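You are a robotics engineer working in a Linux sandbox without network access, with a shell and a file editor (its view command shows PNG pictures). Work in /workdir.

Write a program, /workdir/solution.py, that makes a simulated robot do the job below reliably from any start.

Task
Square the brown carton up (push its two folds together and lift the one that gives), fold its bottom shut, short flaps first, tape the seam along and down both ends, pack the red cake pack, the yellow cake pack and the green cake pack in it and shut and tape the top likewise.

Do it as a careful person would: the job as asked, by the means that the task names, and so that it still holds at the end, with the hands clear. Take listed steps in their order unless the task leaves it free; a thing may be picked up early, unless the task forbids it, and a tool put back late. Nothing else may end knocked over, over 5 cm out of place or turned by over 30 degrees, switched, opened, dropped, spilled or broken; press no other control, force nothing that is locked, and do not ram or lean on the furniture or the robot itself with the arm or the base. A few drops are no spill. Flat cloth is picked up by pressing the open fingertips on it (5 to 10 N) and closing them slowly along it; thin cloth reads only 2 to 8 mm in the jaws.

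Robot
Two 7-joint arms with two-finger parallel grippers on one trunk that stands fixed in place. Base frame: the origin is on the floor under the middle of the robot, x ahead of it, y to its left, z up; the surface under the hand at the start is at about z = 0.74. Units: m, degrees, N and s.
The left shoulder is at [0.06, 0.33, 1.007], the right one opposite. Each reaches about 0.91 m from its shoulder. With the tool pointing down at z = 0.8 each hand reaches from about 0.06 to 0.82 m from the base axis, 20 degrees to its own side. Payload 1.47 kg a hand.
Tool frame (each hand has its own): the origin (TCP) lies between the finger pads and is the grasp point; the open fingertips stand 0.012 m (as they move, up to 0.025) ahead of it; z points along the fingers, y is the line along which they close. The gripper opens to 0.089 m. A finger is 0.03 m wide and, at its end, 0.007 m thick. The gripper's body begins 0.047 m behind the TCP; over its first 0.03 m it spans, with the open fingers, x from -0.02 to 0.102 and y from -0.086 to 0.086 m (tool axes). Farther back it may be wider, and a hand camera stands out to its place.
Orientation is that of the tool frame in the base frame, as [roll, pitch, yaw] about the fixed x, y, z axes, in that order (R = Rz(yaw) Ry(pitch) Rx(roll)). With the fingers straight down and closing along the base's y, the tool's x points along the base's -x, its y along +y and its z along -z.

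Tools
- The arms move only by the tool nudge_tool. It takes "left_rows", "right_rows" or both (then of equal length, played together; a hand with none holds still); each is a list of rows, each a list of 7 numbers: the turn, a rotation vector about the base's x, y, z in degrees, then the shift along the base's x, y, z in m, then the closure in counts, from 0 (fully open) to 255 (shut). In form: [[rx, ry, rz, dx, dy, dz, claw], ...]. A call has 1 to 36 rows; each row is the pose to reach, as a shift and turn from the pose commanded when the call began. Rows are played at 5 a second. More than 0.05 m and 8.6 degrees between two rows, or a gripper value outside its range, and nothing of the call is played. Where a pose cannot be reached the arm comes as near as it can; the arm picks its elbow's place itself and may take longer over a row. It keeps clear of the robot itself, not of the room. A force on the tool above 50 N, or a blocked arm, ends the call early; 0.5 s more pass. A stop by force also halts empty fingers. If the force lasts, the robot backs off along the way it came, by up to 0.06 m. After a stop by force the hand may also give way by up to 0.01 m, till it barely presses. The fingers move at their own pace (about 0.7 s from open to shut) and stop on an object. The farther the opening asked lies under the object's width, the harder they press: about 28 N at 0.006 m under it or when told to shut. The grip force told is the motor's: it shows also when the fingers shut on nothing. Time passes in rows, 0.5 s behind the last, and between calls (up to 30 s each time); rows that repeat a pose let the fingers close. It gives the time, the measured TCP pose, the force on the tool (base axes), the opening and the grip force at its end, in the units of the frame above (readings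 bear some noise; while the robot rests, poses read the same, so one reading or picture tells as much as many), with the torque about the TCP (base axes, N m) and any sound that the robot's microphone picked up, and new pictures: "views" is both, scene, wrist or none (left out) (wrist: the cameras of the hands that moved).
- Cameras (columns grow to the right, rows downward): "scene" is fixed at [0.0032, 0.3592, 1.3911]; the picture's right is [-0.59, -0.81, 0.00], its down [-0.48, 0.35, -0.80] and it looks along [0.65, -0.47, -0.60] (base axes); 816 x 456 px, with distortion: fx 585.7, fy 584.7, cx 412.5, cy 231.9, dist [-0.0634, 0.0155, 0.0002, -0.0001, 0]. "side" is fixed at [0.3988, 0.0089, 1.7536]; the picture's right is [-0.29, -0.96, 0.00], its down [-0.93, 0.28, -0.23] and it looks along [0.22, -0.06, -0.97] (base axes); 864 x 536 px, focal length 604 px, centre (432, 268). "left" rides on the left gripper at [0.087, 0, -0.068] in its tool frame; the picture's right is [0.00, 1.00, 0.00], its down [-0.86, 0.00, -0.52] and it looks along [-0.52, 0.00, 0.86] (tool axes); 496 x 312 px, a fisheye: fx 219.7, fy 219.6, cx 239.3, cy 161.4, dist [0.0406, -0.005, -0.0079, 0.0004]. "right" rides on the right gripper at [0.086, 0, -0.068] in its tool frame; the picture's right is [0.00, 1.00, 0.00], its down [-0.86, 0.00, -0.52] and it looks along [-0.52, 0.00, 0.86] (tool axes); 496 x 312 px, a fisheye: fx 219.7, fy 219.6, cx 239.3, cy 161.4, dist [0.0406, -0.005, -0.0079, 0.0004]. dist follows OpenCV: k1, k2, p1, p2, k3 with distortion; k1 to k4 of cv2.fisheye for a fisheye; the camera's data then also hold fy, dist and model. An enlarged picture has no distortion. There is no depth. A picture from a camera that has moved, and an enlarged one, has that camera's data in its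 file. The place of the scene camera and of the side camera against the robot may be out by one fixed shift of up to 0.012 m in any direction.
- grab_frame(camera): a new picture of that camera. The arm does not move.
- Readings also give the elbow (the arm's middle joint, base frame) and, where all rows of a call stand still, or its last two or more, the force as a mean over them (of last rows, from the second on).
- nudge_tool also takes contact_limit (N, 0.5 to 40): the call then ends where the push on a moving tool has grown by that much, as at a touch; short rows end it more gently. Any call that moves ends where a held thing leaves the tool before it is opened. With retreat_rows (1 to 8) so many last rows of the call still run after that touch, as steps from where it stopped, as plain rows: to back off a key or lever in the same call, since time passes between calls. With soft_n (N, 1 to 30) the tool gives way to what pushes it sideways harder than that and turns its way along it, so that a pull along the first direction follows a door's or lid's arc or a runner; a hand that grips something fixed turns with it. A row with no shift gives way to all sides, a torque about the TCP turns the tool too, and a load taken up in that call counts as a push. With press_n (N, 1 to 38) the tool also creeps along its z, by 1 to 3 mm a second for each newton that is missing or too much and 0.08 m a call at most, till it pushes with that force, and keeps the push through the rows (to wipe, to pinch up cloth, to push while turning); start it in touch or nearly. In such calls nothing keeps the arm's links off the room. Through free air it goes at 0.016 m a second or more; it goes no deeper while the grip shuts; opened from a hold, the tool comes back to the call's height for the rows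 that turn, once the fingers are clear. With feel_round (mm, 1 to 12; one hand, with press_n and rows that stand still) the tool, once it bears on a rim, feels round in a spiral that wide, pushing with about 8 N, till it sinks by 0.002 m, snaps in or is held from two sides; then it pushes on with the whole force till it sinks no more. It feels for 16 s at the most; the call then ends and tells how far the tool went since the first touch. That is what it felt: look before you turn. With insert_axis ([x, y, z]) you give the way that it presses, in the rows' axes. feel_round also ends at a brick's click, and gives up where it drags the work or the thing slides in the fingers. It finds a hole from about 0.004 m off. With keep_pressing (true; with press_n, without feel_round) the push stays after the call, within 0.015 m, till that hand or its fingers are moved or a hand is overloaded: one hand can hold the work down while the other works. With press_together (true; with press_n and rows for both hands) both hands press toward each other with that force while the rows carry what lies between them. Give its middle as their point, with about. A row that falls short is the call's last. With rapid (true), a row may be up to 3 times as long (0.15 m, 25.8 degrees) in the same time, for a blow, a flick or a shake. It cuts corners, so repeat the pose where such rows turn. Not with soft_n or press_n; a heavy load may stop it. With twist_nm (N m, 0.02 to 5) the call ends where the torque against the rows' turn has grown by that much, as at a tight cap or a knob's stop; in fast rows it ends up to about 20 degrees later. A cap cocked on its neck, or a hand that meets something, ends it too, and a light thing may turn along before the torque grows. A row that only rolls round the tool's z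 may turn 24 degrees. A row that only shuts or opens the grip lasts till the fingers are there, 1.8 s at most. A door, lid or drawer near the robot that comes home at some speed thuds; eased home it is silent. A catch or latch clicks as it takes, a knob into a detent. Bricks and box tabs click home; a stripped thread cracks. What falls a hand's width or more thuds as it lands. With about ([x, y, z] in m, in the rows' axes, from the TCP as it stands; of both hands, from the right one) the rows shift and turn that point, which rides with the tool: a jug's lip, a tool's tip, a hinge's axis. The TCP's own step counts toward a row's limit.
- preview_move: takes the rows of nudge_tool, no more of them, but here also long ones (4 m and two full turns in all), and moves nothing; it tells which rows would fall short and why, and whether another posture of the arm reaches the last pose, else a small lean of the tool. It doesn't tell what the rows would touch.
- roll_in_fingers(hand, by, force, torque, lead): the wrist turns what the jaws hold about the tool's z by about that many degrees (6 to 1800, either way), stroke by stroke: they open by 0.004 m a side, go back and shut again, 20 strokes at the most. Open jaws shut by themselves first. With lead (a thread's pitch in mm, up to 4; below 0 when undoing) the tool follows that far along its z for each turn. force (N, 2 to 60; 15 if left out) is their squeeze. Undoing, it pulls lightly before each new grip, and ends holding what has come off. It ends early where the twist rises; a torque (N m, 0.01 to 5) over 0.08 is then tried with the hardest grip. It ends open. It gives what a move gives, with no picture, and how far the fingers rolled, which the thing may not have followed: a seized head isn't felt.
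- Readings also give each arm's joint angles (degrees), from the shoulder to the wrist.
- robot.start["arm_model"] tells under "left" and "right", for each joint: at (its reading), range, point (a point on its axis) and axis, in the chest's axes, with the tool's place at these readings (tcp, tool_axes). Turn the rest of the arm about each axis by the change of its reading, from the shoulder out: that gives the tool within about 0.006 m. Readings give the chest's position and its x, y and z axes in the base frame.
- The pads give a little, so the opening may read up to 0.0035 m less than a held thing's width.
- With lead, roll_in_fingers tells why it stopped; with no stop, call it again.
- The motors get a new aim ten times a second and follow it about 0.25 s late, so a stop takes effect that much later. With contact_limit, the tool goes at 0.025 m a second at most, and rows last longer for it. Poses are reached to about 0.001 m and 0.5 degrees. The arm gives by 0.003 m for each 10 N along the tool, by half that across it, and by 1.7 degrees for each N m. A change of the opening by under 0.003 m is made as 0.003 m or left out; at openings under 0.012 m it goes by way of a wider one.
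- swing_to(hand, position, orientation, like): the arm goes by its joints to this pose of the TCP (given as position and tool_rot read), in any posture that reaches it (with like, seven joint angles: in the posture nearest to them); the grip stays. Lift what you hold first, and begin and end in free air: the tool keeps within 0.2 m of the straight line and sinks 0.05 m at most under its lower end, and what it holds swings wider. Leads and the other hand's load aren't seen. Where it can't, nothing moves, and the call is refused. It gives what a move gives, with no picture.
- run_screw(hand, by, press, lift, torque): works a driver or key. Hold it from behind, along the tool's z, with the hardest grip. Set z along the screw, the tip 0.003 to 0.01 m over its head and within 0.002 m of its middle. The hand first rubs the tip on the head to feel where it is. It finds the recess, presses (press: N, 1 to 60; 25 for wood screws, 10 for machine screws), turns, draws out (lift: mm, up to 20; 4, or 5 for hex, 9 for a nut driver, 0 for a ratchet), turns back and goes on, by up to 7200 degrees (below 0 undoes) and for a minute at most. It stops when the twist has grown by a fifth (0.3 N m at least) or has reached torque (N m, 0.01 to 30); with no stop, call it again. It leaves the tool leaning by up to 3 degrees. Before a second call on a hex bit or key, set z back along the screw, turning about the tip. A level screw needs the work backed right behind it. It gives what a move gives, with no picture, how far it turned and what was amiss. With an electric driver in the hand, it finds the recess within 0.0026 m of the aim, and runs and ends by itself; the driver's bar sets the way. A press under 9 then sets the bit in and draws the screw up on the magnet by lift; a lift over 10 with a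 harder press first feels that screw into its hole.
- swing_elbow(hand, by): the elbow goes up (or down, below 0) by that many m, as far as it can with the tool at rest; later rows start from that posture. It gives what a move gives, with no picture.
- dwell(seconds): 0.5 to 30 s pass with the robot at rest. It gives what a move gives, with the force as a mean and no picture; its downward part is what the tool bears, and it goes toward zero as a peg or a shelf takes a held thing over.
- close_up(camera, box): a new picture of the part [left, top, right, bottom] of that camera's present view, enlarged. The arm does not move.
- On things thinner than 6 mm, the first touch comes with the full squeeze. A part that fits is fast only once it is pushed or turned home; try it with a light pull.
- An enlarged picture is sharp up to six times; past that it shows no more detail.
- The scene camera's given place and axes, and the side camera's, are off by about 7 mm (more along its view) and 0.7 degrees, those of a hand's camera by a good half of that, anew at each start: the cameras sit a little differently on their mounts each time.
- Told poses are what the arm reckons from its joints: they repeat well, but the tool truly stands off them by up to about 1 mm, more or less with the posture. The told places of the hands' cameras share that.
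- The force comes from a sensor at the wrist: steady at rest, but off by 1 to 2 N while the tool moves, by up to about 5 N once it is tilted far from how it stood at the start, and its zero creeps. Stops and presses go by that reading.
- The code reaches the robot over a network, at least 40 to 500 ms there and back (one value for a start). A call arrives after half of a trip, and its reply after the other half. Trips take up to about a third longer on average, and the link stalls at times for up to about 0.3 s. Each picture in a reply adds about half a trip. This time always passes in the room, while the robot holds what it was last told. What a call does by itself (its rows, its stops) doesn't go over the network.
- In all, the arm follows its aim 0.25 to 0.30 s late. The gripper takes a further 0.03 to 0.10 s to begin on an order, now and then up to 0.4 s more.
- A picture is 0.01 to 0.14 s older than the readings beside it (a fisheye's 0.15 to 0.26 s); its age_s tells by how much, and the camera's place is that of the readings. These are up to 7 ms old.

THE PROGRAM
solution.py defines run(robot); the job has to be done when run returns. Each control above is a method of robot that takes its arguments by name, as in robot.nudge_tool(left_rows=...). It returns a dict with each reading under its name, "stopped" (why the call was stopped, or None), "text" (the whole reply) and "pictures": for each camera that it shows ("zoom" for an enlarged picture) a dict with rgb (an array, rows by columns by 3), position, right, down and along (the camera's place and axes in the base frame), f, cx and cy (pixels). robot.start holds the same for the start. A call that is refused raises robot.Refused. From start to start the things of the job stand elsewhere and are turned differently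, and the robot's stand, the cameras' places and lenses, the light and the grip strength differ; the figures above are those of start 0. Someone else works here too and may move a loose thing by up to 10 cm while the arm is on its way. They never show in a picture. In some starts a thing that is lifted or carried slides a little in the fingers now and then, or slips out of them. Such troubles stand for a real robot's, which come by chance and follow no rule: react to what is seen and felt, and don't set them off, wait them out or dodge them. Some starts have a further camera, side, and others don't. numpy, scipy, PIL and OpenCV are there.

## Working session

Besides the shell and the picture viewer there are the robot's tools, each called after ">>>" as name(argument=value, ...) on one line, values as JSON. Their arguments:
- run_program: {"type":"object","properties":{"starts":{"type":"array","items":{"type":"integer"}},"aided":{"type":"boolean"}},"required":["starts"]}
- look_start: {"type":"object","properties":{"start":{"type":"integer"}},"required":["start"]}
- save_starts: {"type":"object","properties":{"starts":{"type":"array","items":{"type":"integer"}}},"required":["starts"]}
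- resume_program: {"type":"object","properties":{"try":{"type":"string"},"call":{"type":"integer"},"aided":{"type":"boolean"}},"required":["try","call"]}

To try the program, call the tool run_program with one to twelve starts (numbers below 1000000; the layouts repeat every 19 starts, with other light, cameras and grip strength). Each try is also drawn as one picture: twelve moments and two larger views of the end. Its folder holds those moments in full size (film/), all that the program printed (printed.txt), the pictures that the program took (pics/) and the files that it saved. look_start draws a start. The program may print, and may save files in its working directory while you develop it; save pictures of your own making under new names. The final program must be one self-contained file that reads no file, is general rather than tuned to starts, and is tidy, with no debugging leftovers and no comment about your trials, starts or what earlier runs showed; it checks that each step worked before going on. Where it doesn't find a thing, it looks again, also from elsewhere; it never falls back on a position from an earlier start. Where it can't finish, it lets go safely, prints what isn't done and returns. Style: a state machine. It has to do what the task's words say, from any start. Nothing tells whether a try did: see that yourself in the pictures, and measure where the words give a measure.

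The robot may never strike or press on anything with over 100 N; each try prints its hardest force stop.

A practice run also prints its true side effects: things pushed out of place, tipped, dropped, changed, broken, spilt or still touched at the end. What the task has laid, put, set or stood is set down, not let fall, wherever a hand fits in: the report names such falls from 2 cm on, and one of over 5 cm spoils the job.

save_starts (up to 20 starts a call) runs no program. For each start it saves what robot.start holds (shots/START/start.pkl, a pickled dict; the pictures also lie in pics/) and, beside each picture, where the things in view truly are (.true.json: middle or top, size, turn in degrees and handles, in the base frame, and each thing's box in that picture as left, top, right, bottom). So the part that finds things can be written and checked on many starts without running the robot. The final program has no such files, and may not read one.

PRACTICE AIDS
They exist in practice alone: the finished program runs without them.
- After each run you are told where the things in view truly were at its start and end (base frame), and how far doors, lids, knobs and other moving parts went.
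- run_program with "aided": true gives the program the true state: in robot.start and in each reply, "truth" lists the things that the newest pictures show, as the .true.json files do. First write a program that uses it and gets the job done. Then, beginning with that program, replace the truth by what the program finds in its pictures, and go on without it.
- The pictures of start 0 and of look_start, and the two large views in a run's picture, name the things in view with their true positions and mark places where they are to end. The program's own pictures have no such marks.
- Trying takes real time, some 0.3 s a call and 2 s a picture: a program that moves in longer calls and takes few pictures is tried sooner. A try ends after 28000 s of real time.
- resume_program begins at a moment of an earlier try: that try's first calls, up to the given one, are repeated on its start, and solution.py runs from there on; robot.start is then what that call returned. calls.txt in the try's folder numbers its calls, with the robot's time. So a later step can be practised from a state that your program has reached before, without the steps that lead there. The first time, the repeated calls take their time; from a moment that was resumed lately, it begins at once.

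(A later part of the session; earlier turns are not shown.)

```bash
cd /workdir && sed -n 1,500p dev/f_job.py
```

```text
# ---------------------------------------------------------------------------------------------- the job

def flap_pose(carton, flap, angle, R, claw, face=1, aside=0.0):
    """The pose with the fingertips on a flap's outer face (1) or inner face (-1), when it is folded in by that angle."""
    hinge, inward = carton.hinge(flap)
    up, normal = Z * cos(angle) + inward * sin(angle), face * (Z * sin(angle) - inward * cos(angle))
    return tips_on(hinge + aside * carton.level_axes()[0] + 0.062 * up + normal * BOARD / 2, normal, R, claw)


def footprints(places, length, width):
    """Points all over a rectangle (from and to, along its own x and y), for each place x, y, yaw of it."""
    u, v = (a.ravel() for a in np.meshgrid(np.linspace(*length, 7), np.linspace(*width, 5)))
    x, y, yaw = np.asarray(places, float).T[..., None]
    return np.stack([x + u * cos(yaw) - v * sin(yaw), y + u * sin(yaw) + v * cos(yaw), TABLE + 0.01 + 0 * (x + u)], -1)


class Seam:
    """The way of the gun's roller: up the right wall of a shut carton, along its top and down its left wall.

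    A station on it is how far ahead of the top's middle the roller is, how high over it, and the gun's rake."""
    WALL, TAIL = LENGTH / 2 + BOARD + Gun.ROLLER_RADIUS, 0.052

    def __init__(self, carton, gun, first_rake):
        self.gun, self.ahead = gun, -carton.level_axes()[0]
        self.top = carton.middle() + (LONG_HINGE + BOARD / 2) * Z
        self.up = [(-self.WALL, z, first_rake) for z in (-self.TAIL, -0.005)]
        self.over = [(s, Gun.ROLLER_RADIUS, np.interp(s, [-0.104, 0.104], [first_rake, 43]))
                     for s in (-0.104, -0.07, -0.035, 0.01, 0.06, 0.104)]
        self.down = [(self.WALL, z, 43) for z in (-0.009, -self.TAIL)]

    def point(self, s, z):
        return self.top + s * self.ahead + z * Z

    def pose(self, station, ahead=0.0, up=0.0):
        """The pose of the hand that has the roller at a station, or that far off it."""
        s, z, rake = station
        axes = np.column_stack([-self.ahead * cos(rake) - Z * sin(rake), Z * cos(rake) - self.ahead * sin(rake),
                                np.cross(Z, self.ahead)])
        return self.gun.hand_for(axes, self.point(s + ahead, z + up) - axes @ Gun.ROLLER)

    def give(self, station, inward):
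        """How far the roller yields to one newton, most of it by twisting the wrist."""
        lever = np.cross(self.point(*station[:2]) - self.pose(station).p, inward)
        return 0.0003 + 0.03 * lever @ lever

    def route(self):
        return [self.pose(self.up[0], -0.05, 0.01), self.pose(self.up[0], -0.02), *map(self.pose, self.up + self.over + self.down),
                self.pose(self.down[1], 0.03, 0.04), self.pose(self.down[1], 0.05, 0.1)]


class Job:
    """The state machine. Each state does one step, checks it, and names the next state."""
    TRIES, VISITS = 4, 25
    DIP = 62  # how steeply the gun hangs from its handle's end
    SLAB = box([0.5, 0, TABLE / 2], EYE, [1.6, 2.4, TABLE])
    NOWHERE = (-3, 0, -90)

    def __init__(self, robot):
        self.hands = Hands(robot)
        self.cameras = {h: Camera() for h in HANDS}
        self.carton = Carton(False, False, *self.NOWHERE, 2, give=(0, 0))
        self.packs = [Pack(colour, *self.NOWHERE) for colour in PACKS]
        self.gun, self.leaflet, self.table = Gun(*self.NOWHERE), Leaflet(*self.NOWHERE), None
        self.held = None  # what a hand carries
        self.slipped = None  # what has left the jaws and has yet to be seen to
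        self.home = None  # the pose from which the last thing was taken
        self.former = []  # the carton as it was before a turn that may have failed
        self.packed = {}  # for each colour in the carton, how far to the right of the middle that pack lies
        self.ends_taped, self.roller_force, self.count = 0, 6.5, collections.Counter()

    def run(self, state='survey'):
        visits, troubles = collections.Counter(), collections.Counter()
        while state != 'done':
            visits[state] += 1
            if visits[state] > self.VISITS or max(troubles.values(), default=0) >= self.TRIES:
                return self.give_up()
            try:
                state = getattr(self, state)()
            except (Trouble, self.hands.robot.Refused) as trouble:
                print(f'{state}: {trouble}')
                troubles[state, self.ends_taped, len(self.packed)] += 1
                self.hands.effort = 1 + max(troubles.values()) // 2
                state = 'survey' if state == 'survey' else 'recover'
        print('The carton is packed, and taped at both ends.')

    # ------------------------------------------------------------------------------------------ after a trouble

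    def withdraw(self):
        """Lift both hands clear. Jaws that have closed on what they are not to carry let go of it first."""
        hands, ways = self.hands, {}
        clear = corners(self.carton.bulk())[:, 2].max() + 0.05
        if self.held and not self.gripping():
            self.slipped, self.held.tool = self.held.thing, hands.pose(self.held.hand)
            self.unload(*self.held.pose())
        for hand in HANDS:
            if hands.squeezes(hand) and not len(hands.load[hand]):
                hands.grip(hand, claw_for(hands.width(hand) + 0.02))
            balls, aim = hands.balls(hand), hands.aim[hand]
            rise = clear - (balls[:, 2] - balls[:, 3]).min()
            if rise > 0:
                ways[hand] = [shifted(aim, z * Z - 0.015 * aim.R[:, 2]) for z in (0, rise)]
        if ways:
            hands.move(0.06, **ways)

    def recover(self):
        """Draw back, and put down what is held."""
        self.withdraw()
        if self.held:
            self.put_back()
        return 'find_gun' if self.slipped is self.gun else 'find_pack' if self.slipped else 'take_stock'

    def find_pack(self):
        self.look(self.carton, tilts=(0, 8))
        self.look(self.slipped, any_shape=True)
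        self.note_pack(self.slipped)
        self.slipped = None
        return 'take_stock'

    def find_gun(self):
        """Look from several sides how the gun lies after a fall, and whether it is back in its place."""
        gun, views = self.gun, []
        for bearings in ((50, 80), (110, 130), (165, 195), (-70, -100), (0, 25)):
            try:
                self.watch(0.42, (0, 15, 30), right=(gun.middle(), bearings))
            except Trouble:
                continue
            views += self.views('right')
            if len(views) >= 3:
                self.notice(views, gun)
                guesses = gun.guesses(views)
                for guess in guesses:
                    adjust([guess], views, self.others(gun))
                guesses = [guess for guess in guesses if guess.quality > 0.42 and guess.seen > 60 and guess.settle()]
                if guesses:
                    gun.become(max(guesses, key=Thing.merit))
                    break
        else:
            raise Trouble('the tape gun is not to be seen')
        (axes, origin), (home_axes, home) = gun.pose(), self.home
        if np.linalg.norm(origin - home) > 0.022 or Rotation.from_matrix(axes.T @ home_axes).magnitude() > 0.25:
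            return 'fetch_gun'
        gun.become(Gun(*gun.numbers[:3]))
        self.slipped = None
        return 'take_stock'

    def fetch_gun(self):
        """Bring the fallen gun back to its place: level if it can be had so, else hanging from its handle's end."""
        hands, gun, (axes, origin) = self.hands, self.gun, self.gun.pose()
        if axes[2, 2] > cos(30) and self.gun_grasps():
            self.pick_up(self.firm_grip(), self.gun_grasps()[0], 255)
            self.put_back()
            return 'find_gun'
        roll = 90 * np.rint(bearing([axes[2, 2], -axes[2, 1]]) / 90)
        slope = -np.degrees(np.arcsin(axes[2, 0]))
        dips = np.linspace(slope, max(slope, self.DIP), 5)

        def grip(pitch, side):
            return Held(gun, 'right', Gun.HANDLE - 0.038 * X, pitch + slope, side, roll, True)

        def take(*how):
            arc = grip(*how).arc(axes, origin, dips, 50)
            return [shifted(arc[0], 0.1 * Z), shifted(arc[0], 0.05 * Z), *arc, shifted(arc[-1], 0.08 * Z)]

        options = list(itertools.product((-25, -10, 5, 15, 30, 40), (-1, 1)))
        takes = hands.plans('right', options, take, self.room(gun), seeds=40)
        lays = hands.plans('right', options, lambda *how: self.way_down(grip(*how).pivoted(dips[-1] - slope), self.DIP),
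                           self.room(gun), seeds=40)
        pairs = [(one, other) for one in takes for other in lays if one.option == other.option]
        require(pairs, 'the tape gun lies out of reach')
        way = max(pairs, key=lambda pair: pair[0].score + pair[1].score)[0]
        self.pick_up(grip(*way.option), way, 255)
        self.held = self.held.pivoted(dips[-1] - slope)
        self.feel()
        self.put_back()
        return 'find_gun'

    def take_stock(self):
        """See what shape the carton is in, and go on from there."""
        self.look(self.carton, any_shape=True)
        carton, self.former = self.carton, []
        angle, short, long = carton.numbers[3], carton.numbers[4:6].min(), carton.numbers[6:].min()
        if not carton.standing:
            if angle < 10:
                self.carton = Carton(False, False, *carton.numbers[:3], 2, give=(0, 0))
                return 'make_room'
            return 'turn_over' if carton.is_shut() else 'square' if angle < 60 else 'true_up'
        x, y, yaw = self.work_spot()
        if np.hypot(*(carton.numbers[:2] - [x, y])) > 0.035 or abs(carton.numbers[2] - yaw) > 9:
            self.carry(Carton(True, carton.other_end_shut, x, y, yaw, angle, carton.numbers[4:]), 0)
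            return 'take_stock'
        if carton.other_end_shut and len(self.packed) < len(self.packs):
            return 'spread_flaps'
        return 'check_tape' if carton.is_shut() else 'fold_short' if short < 45 else 'fold_long' if long < 25 else 'take_gun'

    def give_up(self):
        """Let go safely, and tell what is not done."""
        for step in (self.withdraw, self.put_back, self.withdraw):
            try:
                if self.held or step == self.withdraw:
                    step()
            except (Trouble, self.hands.robot.Refused) as trouble:
                print(f'letting go: {trouble}')
        steps = {'squaring the carton up': self.carton.numbers[3] > 80, 'shutting and taping its bottom': self.ends_taped,
                 **{f'packing the {pack.name}': pack.colour in self.packed for pack in self.packs},
                 'shutting and taping its top': self.ends_taped == 2,
                 'putting down what is held': not self.held, 'seeing to what has slipped': not self.slipped}
        print('Not done:', ', '.join(step for step, done in steps.items() if not done))

    # ------------------------------------------------------------------------------------------ looking

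    def loose(self):
        return [thing for thing in (self.carton, *self.packs, self.gun) if not (self.held and self.held.thing is thing)]

    def others(self, *but):
        """The boxes of all that stands on the table."""
        return [b for thing in (*self.loose(), self.leaflet) if thing not in but for b in thing.bulk()]

    def room(self, *but):
        """The boxes for the arms to keep clear of."""
        return [self.SLAB, *self.others(*but, *self.contents())]

    def park(self, hand):
        """Move an arm out of the other's way."""
        side = Y if hand == 'left' else -Y
        way = self.hands.plan(hand, itertools.product((0.35, 0.45), (0.36, 0.45), range(0, 360, 45)), lambda x, y, facing: [
            Pose(x * X + y * side + (TABLE + 0.28) * Z, frame(-Z, heading(facing)), 0)], self.room(),
            beside=[self.hands.balls(OTHER[hand])])
        self.hands.travel(hand, way, self.room())

    def approach(self, **ways):
        """Bring the hands to where their ways begin, one after the other. An arm that is in the way steps aside."""
        def gap(hand):
            swept = ways[hand].balls[:1] if OTHER[hand] in ways else ways[hand].balls
            return ball_gap(np.vstack(swept), self.hands.balls(OTHER[hand])).min()

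        order = sorted(ways, key=gap, reverse=True)
        if gap(order[0]) < 0.02:
            self.park(OTHER[order[0]])
        for hand in order:
            self.hands.travel(hand, ways[hand], self.room())

    def watch(self, away=0.38, tilts=(10, 20), **sights):
        """Bring hands' cameras to look at points, each from one of some bearings, counted from ahead round its own side."""
        def plans(hand, target, bearings):
            def make(round_by, tilt):
                out = heading(round_by if hand == 'left' else -round_by)
                R = frame(lean(out, tilt), out)
                return [Pose(target - R @ [0.087 - away * sin(19), 0, away * cos(19) - 0.068], R, 0)]

            ways = self.hands.plans(hand, itertools.product(bearings, tilts), make, self.room())
            require(ways, f'the {hand} hand cannot get to look there')
            return ways

        ways = {hand: plans(hand, *sight) for hand, sight in sights.items()}
        self.approach(**(self.hands.pair(ways['left'], ways['right']) if len(ways) == 2 else {h: w[0] for h, w in ways.items()}))

    def views(self, *hands):
        self.hands.wait(0.5)
        balls = np.vstack([self.hands.balls(h) for h in HANDS])
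        return [View(self.hands.call('grab_frame', camera=h)['pictures'][h], self.cameras[h], balls) for h in hands]

    def sight(self, views, thing, reach=0.15, shapes=()):
        """The thing as these views show it best, in its own shape or one of the others."""
        return max((locate(shape, views, self.others(thing), self.table, reach) for shape in (thing, *shapes)), key=Thing.merit)

    def notice(self, views, but):
        """Note if things other than that one are plainly somewhere else."""
        for thing in self.loose():
            if thing not in (but, self.slipped, *self.contents()):
                sighting = self.sight(views, thing)
                if sighting.found() and sighting.quality > 0.7 and sighting.apart_from(thing):
                    thing.become(sighting)

    def look(self, thing, hands=HANDS, bearings=(90, 120, 150), tilts=(10, 20), any_shape=False):
        """Find where a thing is now, if need be from other sides."""
        for round_by, away, reach in ((bearings, 0.38, 0.15), ((40, 60, 175), 0.44, 9.0), ((100, 135), 0.52, 9.0)):
            self.watch(away, tilts, **{hand: (thing.middle(), round_by) for hand in hands})
            views = self.views(*hands)
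            self.notice(views, thing)
            shapes = thing.shapes() + self.former * (thing is self.carton) if any_shape else ()
            sighting = self.sight(views, thing, reach, shapes)
            if sighting.found():
                thing.become(sighting)
                return views
        raise Trouble(f'the {thing.name} is not to be seen')

    def confirm(self, thing, *hands):
        """Make sure that a thing is still where it was when the hands set out."""
        sighting = self.sight(self.views(*hands), thing)
        if sighting.found() and sighting.apart_from(thing):
            thing.become(sighting)
            raise Trouble(f'the {thing.name} has moved')
        require(sighting.seen < 25 or sighting.quality > 0.35, f'the {thing.name} is not where it was')

    def survey(self):
        """Look over the table from all sides, find the things, and learn how the cameras sit on the hands."""
        views, further = self.views(*HANDS), 0.08 * self.count['surveys']
        self.count['surveys'] += 1
        for bearings, left, right in (((80, 100), 0.12, -0.3), ((10, 30), 0.05, -0.35), ((-80, -100), 0.2, -0.5)):
            x = 0.55 + further * (bearings[0] != 10)
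            self.watch(0.45, (0, 8), left=(np.array([x, left, TABLE]), bearings), right=(np.array([x, right, TABLE]), bearings))
            views += self.views(*HANDS)
        self.table = self.hands.table = Plan(views).table()
        for thing in (*self.loose(), self.leaflet):
            thing.become(self.sight(views, thing, 9.0))
        adjust(self.loose(), views, self.leaflet.bulk(), (8, 5, 3, 3), list(self.cameras.values()))
        adjust([self.leaflet], views, self.others(self.leaflet))
        require(all(thing.found() for thing in self.loose()), 'not all things are found')
        return 'make_room'

    # ------------------------------------------------------------------------------------------ holding

    def gripping(self):
        hands, held = self.hands, self.held
        return hands.squeezes(held.hand) and abs(hands.width(held.hand) - held.width) < 0.005

    def unload(self, axes, origin):
        """Note that the held thing has left the hand in this pose."""
        self.held.thing.numbers = np.array([*origin[:2], bearing(axes[:, 0]), *0 * self.held.thing.numbers[3:]])
        self.hands.load[self.held.hand], self.held = (), None

    def pick_up(self, held, way, claw):
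        """Go down round a thing along the first three poses of a way, close the jaws on it, and lift it along the rest."""
        hands, hand, thing = self.hands, held.hand, held.thing
        self.approach(**{hand: way})
        self.confirm(thing, hand)
        hands.move(0.08, **{hand: way.poses[1:2]})
        require(not hands.move(0.03, touch=6, **{hand: way.poses[2:3]}), f'the fingers do not go down round the {thing.name}')
        hands.grip(hand, claw)
        require(abs(hands.width(hand) - held.width) < 0.005, f'the {thing.name} is not between the jaws')
        self.held, hands.load[hand] = held, held.balls()
        if thing is not self.slipped:
            self.home = thing.pose()
        hands.move(0.06, **{hand: [pose._replace(claw=claw) for pose in way.poses[3:]]})
        require(self.gripping(), f'the {thing.name} has left the jaws')

    def feel(self):
        """See how the held thing sits in the jaws."""
        hands, held = self.hands, self.held
        require(self.gripping(), f'the {held.thing.name} has left the jaws')
        with hands.laden(held.hand, ()):
            views = self.views(held.hand)
        held.tool = hands.pose(held.hand)
        if held.hangs:
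            fit = max((held.pivoted(angle) for angle in range(-45, 46, 3)), key=lambda fit: fit.roll_shown(*views))
        else:
            adjust([fit := held.pivoted(0)], views, [], (16, 10, 5, 3, 3))
        if fit.roll_shown(*views) > 0.3 if held.hangs else fit.found():
            held.become(fit)
        hands.load[held.hand] = held.balls()

    def way_down(self, held, dip):
        """For the hanging gun: onto its nose, and drawn out till it lies in its place, or leans so that it tips there."""
        axes, origin = self.home
        tilted = axes @ turn(X, -50 * abs(held.rolled[2, 1]))
        axes, origin = tilted, origin + (axes - tilted) @ Gun.ROLL
        origin = origin + (TABLE - corners(placed([b for _, b in held.parts()], axes, origin))[:, 2].min()) * Z
        arc = held.arc(axes, origin, np.linspace(dip, 1, 7), 255)
        return [shifted(arc[0], 0.07 * Z), *arc]

    def put_back(self):
        """Set the held thing down where it was taken from."""
        hands, held, (axes, origin) = self.hands, self.held, self.home
        hand, claw = held.hand, hands.aim[held.hand].claw

        def level():
            return [held.hand_for(axes, origin, claw, z) for z in (0.045, 0.015, 0)]

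        for _ in range(3):
            with hands.laden(hand, ()):
                ways = hands.plans(hand, [()], (lambda: self.way_down(held, self.DIP)) if held.hangs else level,
                                   self.room(), seeds=80)
            self.approach(**{hand: hands.handiest(hand, ways, hands.joints(hand), self.room())})
            pivot = held.numbers[2]
            self.feel()
            if abs(held.numbers[2] - pivot) < 12:
                break
        if held.hangs:
            nose = held.pose()[0][:, 0] @ (axes @ [[1, 0], [0, 0], [0, -1]])
            hands.move(0.05, touch=15, **{hand: [pose._replace(R=hands.aim[hand].R) for pose in self.way_down(held, bearing(nose))]})
            require(hands.aim[hand].p[2] < TABLE + 0.09, 'the tape gun does not lie down')
        else:
            hands.move(0.06, **{hand: level()[1:2]})
            require(hands.shift(hand, -0.027 * Z, 0.02, touch=3), f'the table is not felt under the {held.thing.name}')
        self.unload(axes, origin)
        hands.grip(hand, claw_for(held.width + (0.05 if held.hangs else 0.025)))
        hands.shift(hand, 0.1 * Z)

    # ------------------------------------------------------------------------------------------ making room

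    def reach(self, hand, points):
        return np.linalg.norm((points - self.hands.arms[hand].shoulder)[..., :2], axis=-1)

    def work_spot(self, pack_weight=10):
        """Where the carton is to stand: near to both shoulders, turned so that the gun can run along its seam."""
        places = np.array(list(itertools.product(np.arange(0.4, 0.72, 0.01), np.arange(-0.32, 0, 0.01), (-65, -72))))
        base, around = (footprints(places, length, width) for length, width in (((-0.11, 0.11), (-0.085, 0.085)),
                                                                               ((-0.15, 0.15), (-0.13, 0.13))))
        cost = (np.hypot(places[:, 0] - 0.46, 0.8 * (places[:, 1] + 0.12)) + 0.001 * np.abs(places[:, 2] + 72)
                + 20 * shortfall(inside(base, self.table).min(1), -0.005)
                + 5 * shortfall(distance(around, self.others(self.carton, *self.packs)).min(1), 0.05)
                + pack_weight * shortfall(distance(around, [p.bulk()[0] for p in self.packs if p.colour not in self.packed]).min(1), 0.015))
        return places[cost.argmin()]

    def drag(self, hand, thing, point, goal, force, claw):
        """Set the fingertips on a point of a thing and slide it to a new x, y and yaw."""
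        hands, origin = self.hands, thing.pose()[1] * [1, 1, 0]

        def make(facing, tilt):
            R, poses = frame(lean(heading(facing), tilt), heading(facing)), []
            for f, z in ((0, 0.07), (0, 0.006), (0.33, 0), (0.67, 0), (1, 0), (1, 0.07)):
                spin = turn(Z, f * (goal[2] - thing.numbers[2]))
                at = origin + f * ([*goal[:2], 0] - origin) + spin @ (point - origin)
                poses.append(tips_on(at + z * Z, Z, spin @ R, claw))
            return poses

        way = hands.plan(hand, itertools.product(range(0, 360, 30), (0, -15, 15, -30, 30, -45, 45)), make, self.room(thing))
        self.approach(**{hand: way})
        self.confirm(thing, hand)
        hands.move(0.08, **{hand: way.poses[1:2]})
        down = (hands.press(hand, -Z, force, hands.force(hand)) - 0.006) * -Z
        hands.move(0.07, **{hand: [shifted(pose, down) for pose in way.poses[2:5]]})
        hands.move(0.1, **{hand: way.poses[5:]})
        thing.numbers = np.array([*goal, *thing.numbers[3:]])

    def slide_pack(self, pack, amiss):
        """Slide a pack to the nearest free place at which nothing is amiss with the points of its footprint."""
        shifts = np.array(list(itertools.product(np.arange(-0.26, 0.2, 0.01), np.arange(-0.15, 0.26, 0.01), [0])))
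        half, others = pack.size[:2] / 2, self.others(pack)
        bodies = [footprints(pack.numbers + f * shifts, (-half[0], half[0]), (-half[1], half[1])) for f in (0.2, 0.4, 0.6, 0.8, 1)]
        gaps = np.array([distance(body, others).min(1) for body in bodies])
        cost = (np.linalg.norm(shifts, axis=1) + 6 * amiss(bodies[-1]) + 5 * shortfall(gaps.min(0), 0.008)
                + 3 * shortfall(gaps[-1], 0.03) + 20 * shortfall(inside(bodies[-1], self.table).min(1), 0.02))
        top = pack.middle() + Z * pack.size[2] / 2
        hand = 'left' if self.reach('left', top) < self.reach('right', top) + 0.12 else 'right'
        self.count['slides'] += 1
        self.drag(hand, pack, top, pack.numbers + shifts[cost.argmin()], 3.5, 200)
        self.look(pack, [hand])

    def make_room(self):
        """Clear the packs off the spot where the carton is to stand."""
        x, y, yaw = self.work_spot(pack_weight=1)
        zone = [box([x, y, TABLE], turn(Z, yaw), [0.30, 0.26, 0.1])]
        in_way = [pack for pack in self.packs if distance(corners(pack.bulk()), zone).min() < 0.005]
        if not in_way or self.count['slides'] >= 3:
            return 'bring_carton'
        self.slide_pack(in_way[0], lambda body: shortfall(distance(body, zone).min(1), 0.03))
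        return 'make_room'

    def bring_carton(self):
        """Slide the flat carton to where both hands can get at its folds."""
        carton, spot = self.carton, self.work_spot()
        now = carton.numbers[:3]
        places = np.array([now, *itertools.product(np.arange(0.38, 0.68, 0.015), np.arange(-0.26, 0.05, 0.015), range(-110, -64, 5))])
        sheet, folds = footprints(places, (-0.105, 0.265), (-0.127, 0.127)), footprints(places, (-0.15, 0.32), (-0.04, 0.04))
        halfway = footprints((places + now) / 2, (-0.105, 0.265), (-0.127, 0.127))
        others = self.others(carton)
        cost = (0.3 * np.linalg.norm(places[:, :2] - spot[:2], axis=1) + 0.001 * np.abs(places[:, 2] + 85)
                + 5 * shortfall(inside(folds, self.table).min(1), 0.01) + 3 * shortfall(inside(sheet, self.table).min(1), -0.03)
                + 3 * shortfall(0.58 - self.reach('left', folds[:, 14]), 0) + 3 * shortfall(0.58 - self.reach('right', folds[:, 20]), 0)
                + 3 * shortfall(distance(sheet, others).min(1), 0.015) + 3 * shortfall(distance(folds, others).min(1), 0.015)
                + 2 * shortfall(distance(halfway, others).min(1), 0.004))
        if cost[0] < cost.min() + 0.04 or self.count['drags'] >= 3:
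            return 'square'
        self.count['drags'] += 1
        self.drag('right', carton, carton.middle() * [1, 1, 0] + (TABLE + 0.012) * Z, places[cost.argmin()], 6, 0)
        self.look(carton)
        return 'bring_carton'

    # ------------------------------------------------------------------------------------------ squaring up

    def lying_point(self, x, z):
        """A point over the middle line of the lying carton's lower wall."""
        return np.array([*self.carton.numbers[:2], TABLE + z]) + x * self.carton.level_axes()[0]

    def sheared(self, angle):
        return Carton(False, False, *self.carton.numbers[:3], angle).boxes()

    def top_wall_pose(self, R, angle, height, x=-0.03):
        """The pose with the fingertips this high over the upper wall, when the side walls stand at that angle."""
        return tips_on(self.lying_point(x + WIDTH * cos(angle), 2 * BOARD + WIDTH * sin(angle) + height), Z, R, 140)

    def shear(self, R, begin, end, seconds, x=-0.03):
        """With the left fingertips on the upper wall, draw it over till the side walls stand at an angle, and back."""
        hands = self.hands
        along = self.carton.level_axes()[0]
        height = hands.aim['left'].p[2] - self.top_wall_pose(R, begin, 0).p[2]

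        def arc(first, last):
            return [shifted(self.top_wall_pose(R, a, 0, x), height * (along * cos(a) + Z * sin(a)))
                    for a in np.linspace(first, last, 10)]

        hands.move(0.08, left=arc(begin, end))
        hands.wait(seconds)
        hands.move(0.08, left=arc(end, 95 if end > 90 else 85))
        hands.shift('left', 0.05 * Z, 0.05)

    def square(self):
```

```bash
cd /workdir && cat dev/f_head.py dev/f_arm.py
```

```text
"""Square up a flat carton, fold and tape its bottom, pack three cake packs in it, fold and tape its top.

The job is a state machine (class Job). Below it lie the two arms with a clearance model and a planner
(Arm, Hands), and the eyes, which fit models made of boxes to the hand cameras' pictures (View, Thing).
Lengths are in metres, angles in degrees, forces in newtons, all in the base frame unless said otherwise.
"""
import collections
import contextlib
import copy
import functools
import itertools
import re

import cv2
import numpy as np
from scipy.sparse.csgraph import dijkstra
from scipy.spatial.transform import Rotation

X, Y, Z = EYE = np.eye(3)
HANDS = ('left', 'right')
OTHER = dict(zip(HANDS, HANDS[::-1]))
TABLE = 0.74

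# The carton: length and width between its folds, the board, the flaps, and how far their hinges lie from its middle.
LENGTH, WIDTH, BOARD, FLAP = 0.210, 0.160, 0.003, 0.081
LONG_HINGE, SHORT_HINGE = 0.0457, 0.0417
PACK = np.array([0.135, 0.056, 0.038])
PACKS = ('red', 'yellow', 'green')
LEFT, RIGHT, NEAR, FAR = range(4)

Pose = collections.namedtuple('Pose', 'p R claw')
Way = collections.namedtuple('Way', 'poses postures balls option margins score')


class Trouble(Exception):
    """A step did not come out as it should."""


def require(condition, otherwise):
    if not condition:
        raise Trouble(otherwise)


# ---------------------------------------------------------------------------------------------- geometry

def sin(angle):
    return np.sin(np.radians(angle))


def cos(angle):
    return np.cos(np.radians(angle))


def unit(v):
    v = np.asarray(v, float)
    return v / np.linalg.norm(v, axis=-1, keepdims=True)


def turn(axis, angle):
    K = np.cross(EYE, unit(axis))
    return EYE + sin(angle) * K + (1 - cos(angle)) * K @ K


def heading(angle):
    return np.array([cos(angle), sin(angle), 0.0])


def bearing(v):
    return np.degrees(np.arctan2(v[1], v[0]))


def wrap(angle, period=360):
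    return (angle + period / 2) % period - period / 2


def shortfall(value, wanted):
    return np.maximum(wanted - value, 0)


def frame(z, x_hint):
    """Axes with this z, and x as near to x_hint as can be."""
    z = unit(z)
    x = unit(x_hint - z * (z @ x_hint))
    return np.column_stack([x, np.cross(z, x), z])


def lean(toward, angle, also_toward=X, also_angle=0):
    """The tool's z when it points down and the wrist leans over in one or two level directions."""
    return unit(-Z - toward * sin(angle) / cos(angle) - also_toward * sin(also_angle) / cos(also_angle))


def box(centre, axes, size):
    """A box as a 3 x 5 array: its axes, its centre and its half sizes."""
    return np.column_stack([axes, centre, np.asarray(size, float) / 2])


def placed(boxes, axes, origin):
    boxes = np.array(boxes, float)
    boxes[:, :, :4] = axes @ boxes[:, :, :4]
    boxes[:, :, 3] += origin
    return boxes


def disc(centre, radius, height):
    return [box(centre, turn(Z, a), [2.01 * radius * cos(11.25), 2.01 * radius * sin(11.25), height])
            for a in np.arange(0, 180, 22.5)]


def corners(boxes):
    signs = np.array(list(itertools.product((-1, 1), repeat=3)))
    return np.concatenate([b[:, 3] + (signs * b[:, 4]) @ b[:, :3].T for b in boxes])


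def distance(points, boxes):
    """From each point to the nearest box; below 0 inside."""
    least = np.ones(points.shape[:-1])
    for b in boxes:
        out = np.abs((points - b[:, 3]) @ b[:, :3]) - b[:, 4]
        deepest = np.maximum(np.maximum(out[..., 0], out[..., 1]), out[..., 2])
        out = np.maximum(out, 0)
        least = np.minimum(least, np.sqrt(np.einsum('...i,...i', out, out)) + np.minimum(deepest, 0))
    return least


def inside(points, outline):
    """How far within a convex outline on the table the points lie."""
    normals = unit((np.roll(outline, -1, 0) - outline) @ [[0, 1], [-1, 0]])
    normals *= np.sign((outline.mean(0) - outline[0]) @ normals[0])
    return (points[..., :2] @ normals.T - (outline * normals).sum(1)).min(-1)


def first_hit(origin, rays, boxes):
    """How far each ray goes before it meets a box."""
    least = np.full(len(rays), np.inf)
    for b in boxes:
        start, pace = (origin - b[:, 3]) @ b[:, :3], rays @ b[:, :3] + 1e-12
        one, other = (-b[:, 4] - start) / pace, (b[:, 4] - start) / pace
        enter, leave = np.minimum(one, other).max(1), np.maximum(one, other).min(1)
        least = np.where((enter <= leave) & (enter > 0), np.minimum(least, enter), least)
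    return least




# ---------------------------------------------------------------------------------------------- arms

def opening(claw):
    return max(0.0888 - 0.000346 * claw, 0.0)


def claw_for(width):
    return int(np.clip(round((opening(0) - width) / 0.000346), 0, 255))


def fingertip(claw):
    """How far the fingertips stand ahead of the TCP."""
    return np.interp(claw, [0, 95, 140], [0.012, 0.022, 0.0245])


def hand_balls(claw):
    """Balls (x, y, z, radius) that stand for a hand, in its tool frame; the first FINGERS of them are the fingers."""
    half, tip = opening(claw) / 2, fingertip(claw)
    wide, back = (np.interp(half, [0, 0.028, 0.044], values) for values in ([0.036, 0.061, 0.07], [0.052, 0.057, 0.068]))
    paired = [(-0.007, half + 0.003, tip - 0.008, 0.008), (0.007, half + 0.003, tip - 0.008, 0.008),
              (0, half + 0.002, tip - 0.035, 0.015), (0, wide, -back, 0.018), (0, (half + wide) / 2, -0.035, 0.015),
              (0, 0.031, -0.068, 0.022), (0, 0.024, -0.098, 0.029), (0, 0.018, -0.13, 0.035)]
    single = [(0, 0, -0.068, 0.022), (0, 0, -0.17, 0.043), (0, 0, -0.21, 0.043), (0, 0, -0.25, 0.043),
              (-0.034, 0, -0.1, 0.025), (0.087, 0, -0.068, 0.023), (0.058, 0, -0.105, 0.018)]
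    return np.array([(x, s * y, z, r) for x, y, z, r in paired for s in (-1, 1)] + single)


FINGERS, LINKS = 6, 7


class Arm:
    """The kinematics of one arm, for many postures at once."""

    def __init__(self, start, hand):
        model, chest, origin = start['arm_model'][hand], np.array(start['chest axes']).T, np.array(start['chest position'])
        self.at, (self.low, self.high) = np.array(model['at']), np.array(model['range'], float).T
        self.points, self.axes = np.array(model['point']) @ chest.T + origin, unit(np.array(model['axis']) @ chest.T)
        self.tcp = chest @ model['tcp'] + origin
        self.tool = Rotation.from_matrix(chest @ np.array(model['tool_axes']).T).as_matrix()
        self.crosses = np.array([np.cross(EYE, a) for a in self.axes])
        self.shoulder = self.points[1]
        q = np.random.default_rng(0).uniform(self.low, self.high, (8000, 7))
        joints = self.forward(q)[2]
        self.seeds = q[(joints[:, 3, 2] > 1.1) & (joints[:, 3, 0] > 0) & (joints[:, 5, 0] > 0.15) & (q[:, 3] > 60)]

    def forward(self, q):
        """The TCP, the tool's axes, and the joints' places and axes."""
        q = np.radians(np.atleast_2d(q) - self.at)[:, :, None, None]
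        R, shift, joints, axes = np.tile(EYE, (len(q), 1, 1)), 0, [], []
        for i, K in enumerate(self.crosses):
            joints.append(R @ self.points[i] + shift)
            axes.append(R @ self.axes[i])
            R = R @ (EYE + np.sin(q[:, i]) * K + (1 - np.cos(q[:, i])) * (K @ K))
            shift = joints[-1] - R @ self.points[i]
        return R @ self.tcp + shift, R @ self.tool, np.stack(joints, 1), np.stack(axes, 1)

    def solve(self, p, R, q, steps=30):
        """Postures near to q for these poses, and by how much they miss them."""
        q, low, high = np.array(np.atleast_2d(q), float), self.low + 3, self.high - 3
        for left in range(steps, -1, -1):
            tcp, tool, joints, axes = self.forward(q)
            miss = np.hstack([p - tcp, 0.25 * Rotation.from_matrix(R @ tool.transpose(0, 2, 1)).as_rotvec()])
            error = np.linalg.norm(miss, axis=1)
            if left == 0 or error.max() < 2e-4:
                return q, error
            moves = np.concatenate([np.cross(axes, tcp[:, None] - joints), 0.25 * axes], 2)
            for _ in range(2):
                damped = moves.transpose(0, 2, 1) @ moves + (1e-5 + 0.05 * error ** 2)[:, None, None] * np.eye(6)
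                step = (moves @ np.linalg.solve(damped, miss[..., None]))[..., 0]
                moves = moves * ~(((q <= low) & (step < 0)) | ((q >= high) & (step > 0)))[..., None]
            q = np.clip(q + np.degrees(step / np.maximum(2 * np.abs(step).max(1, keepdims=True), 1)), low, high)

    def balls(self, q, claw, load=()):
        """Balls for the hand, for what it holds, and for the arm (the wrist last but two, the elbow last)."""
        tcp, tool, joints, _ = self.forward(q)
        own = np.array([*hand_balls(claw), *load])
        elbow, wrist = joints[:, 3], joints[:, 5]
        links = [((wrist + tcp - 0.247 * tool[:, :, 2]) / 2, 0.05), (0.75 * wrist + 0.25 * elbow, 0.052),
                 ((wrist + elbow) / 2, 0.055), (0.25 * wrist + 0.75 * elbow, 0.065), (wrist, 0.062),
                 ((elbow + self.shoulder) / 2, 0.075), (elbow, 0.075)]
        centres = np.concatenate([tcp[:, None] + own[:, :3] @ tool.transpose(0, 2, 1), np.stack([c for c, _ in links], 1)], 1)
        return np.dstack([centres, np.tile([*own[:, 3], *(r for _, r in links)], (len(tcp), 1))])

    def ease(self, q, balls):
        """How far the joints are from their stops, and the arm from being stretched or cramped; 1 is ample."""
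        wrist, elbow = balls[:, -3, :3], balls[:, -1, :3]
        stops = np.min([*(q - self.low).T, *(self.high - q).T, np.abs(q[:, 5]) + 5], axis=0) - 3
        stretch = np.min([0.649 - np.linalg.norm(wrist - self.shoulder, axis=1), elbow[:, 0] + 0.04, elbow[:, 2] - 1.04], axis=0)
        return stops / 20, stretch / 0.04
```

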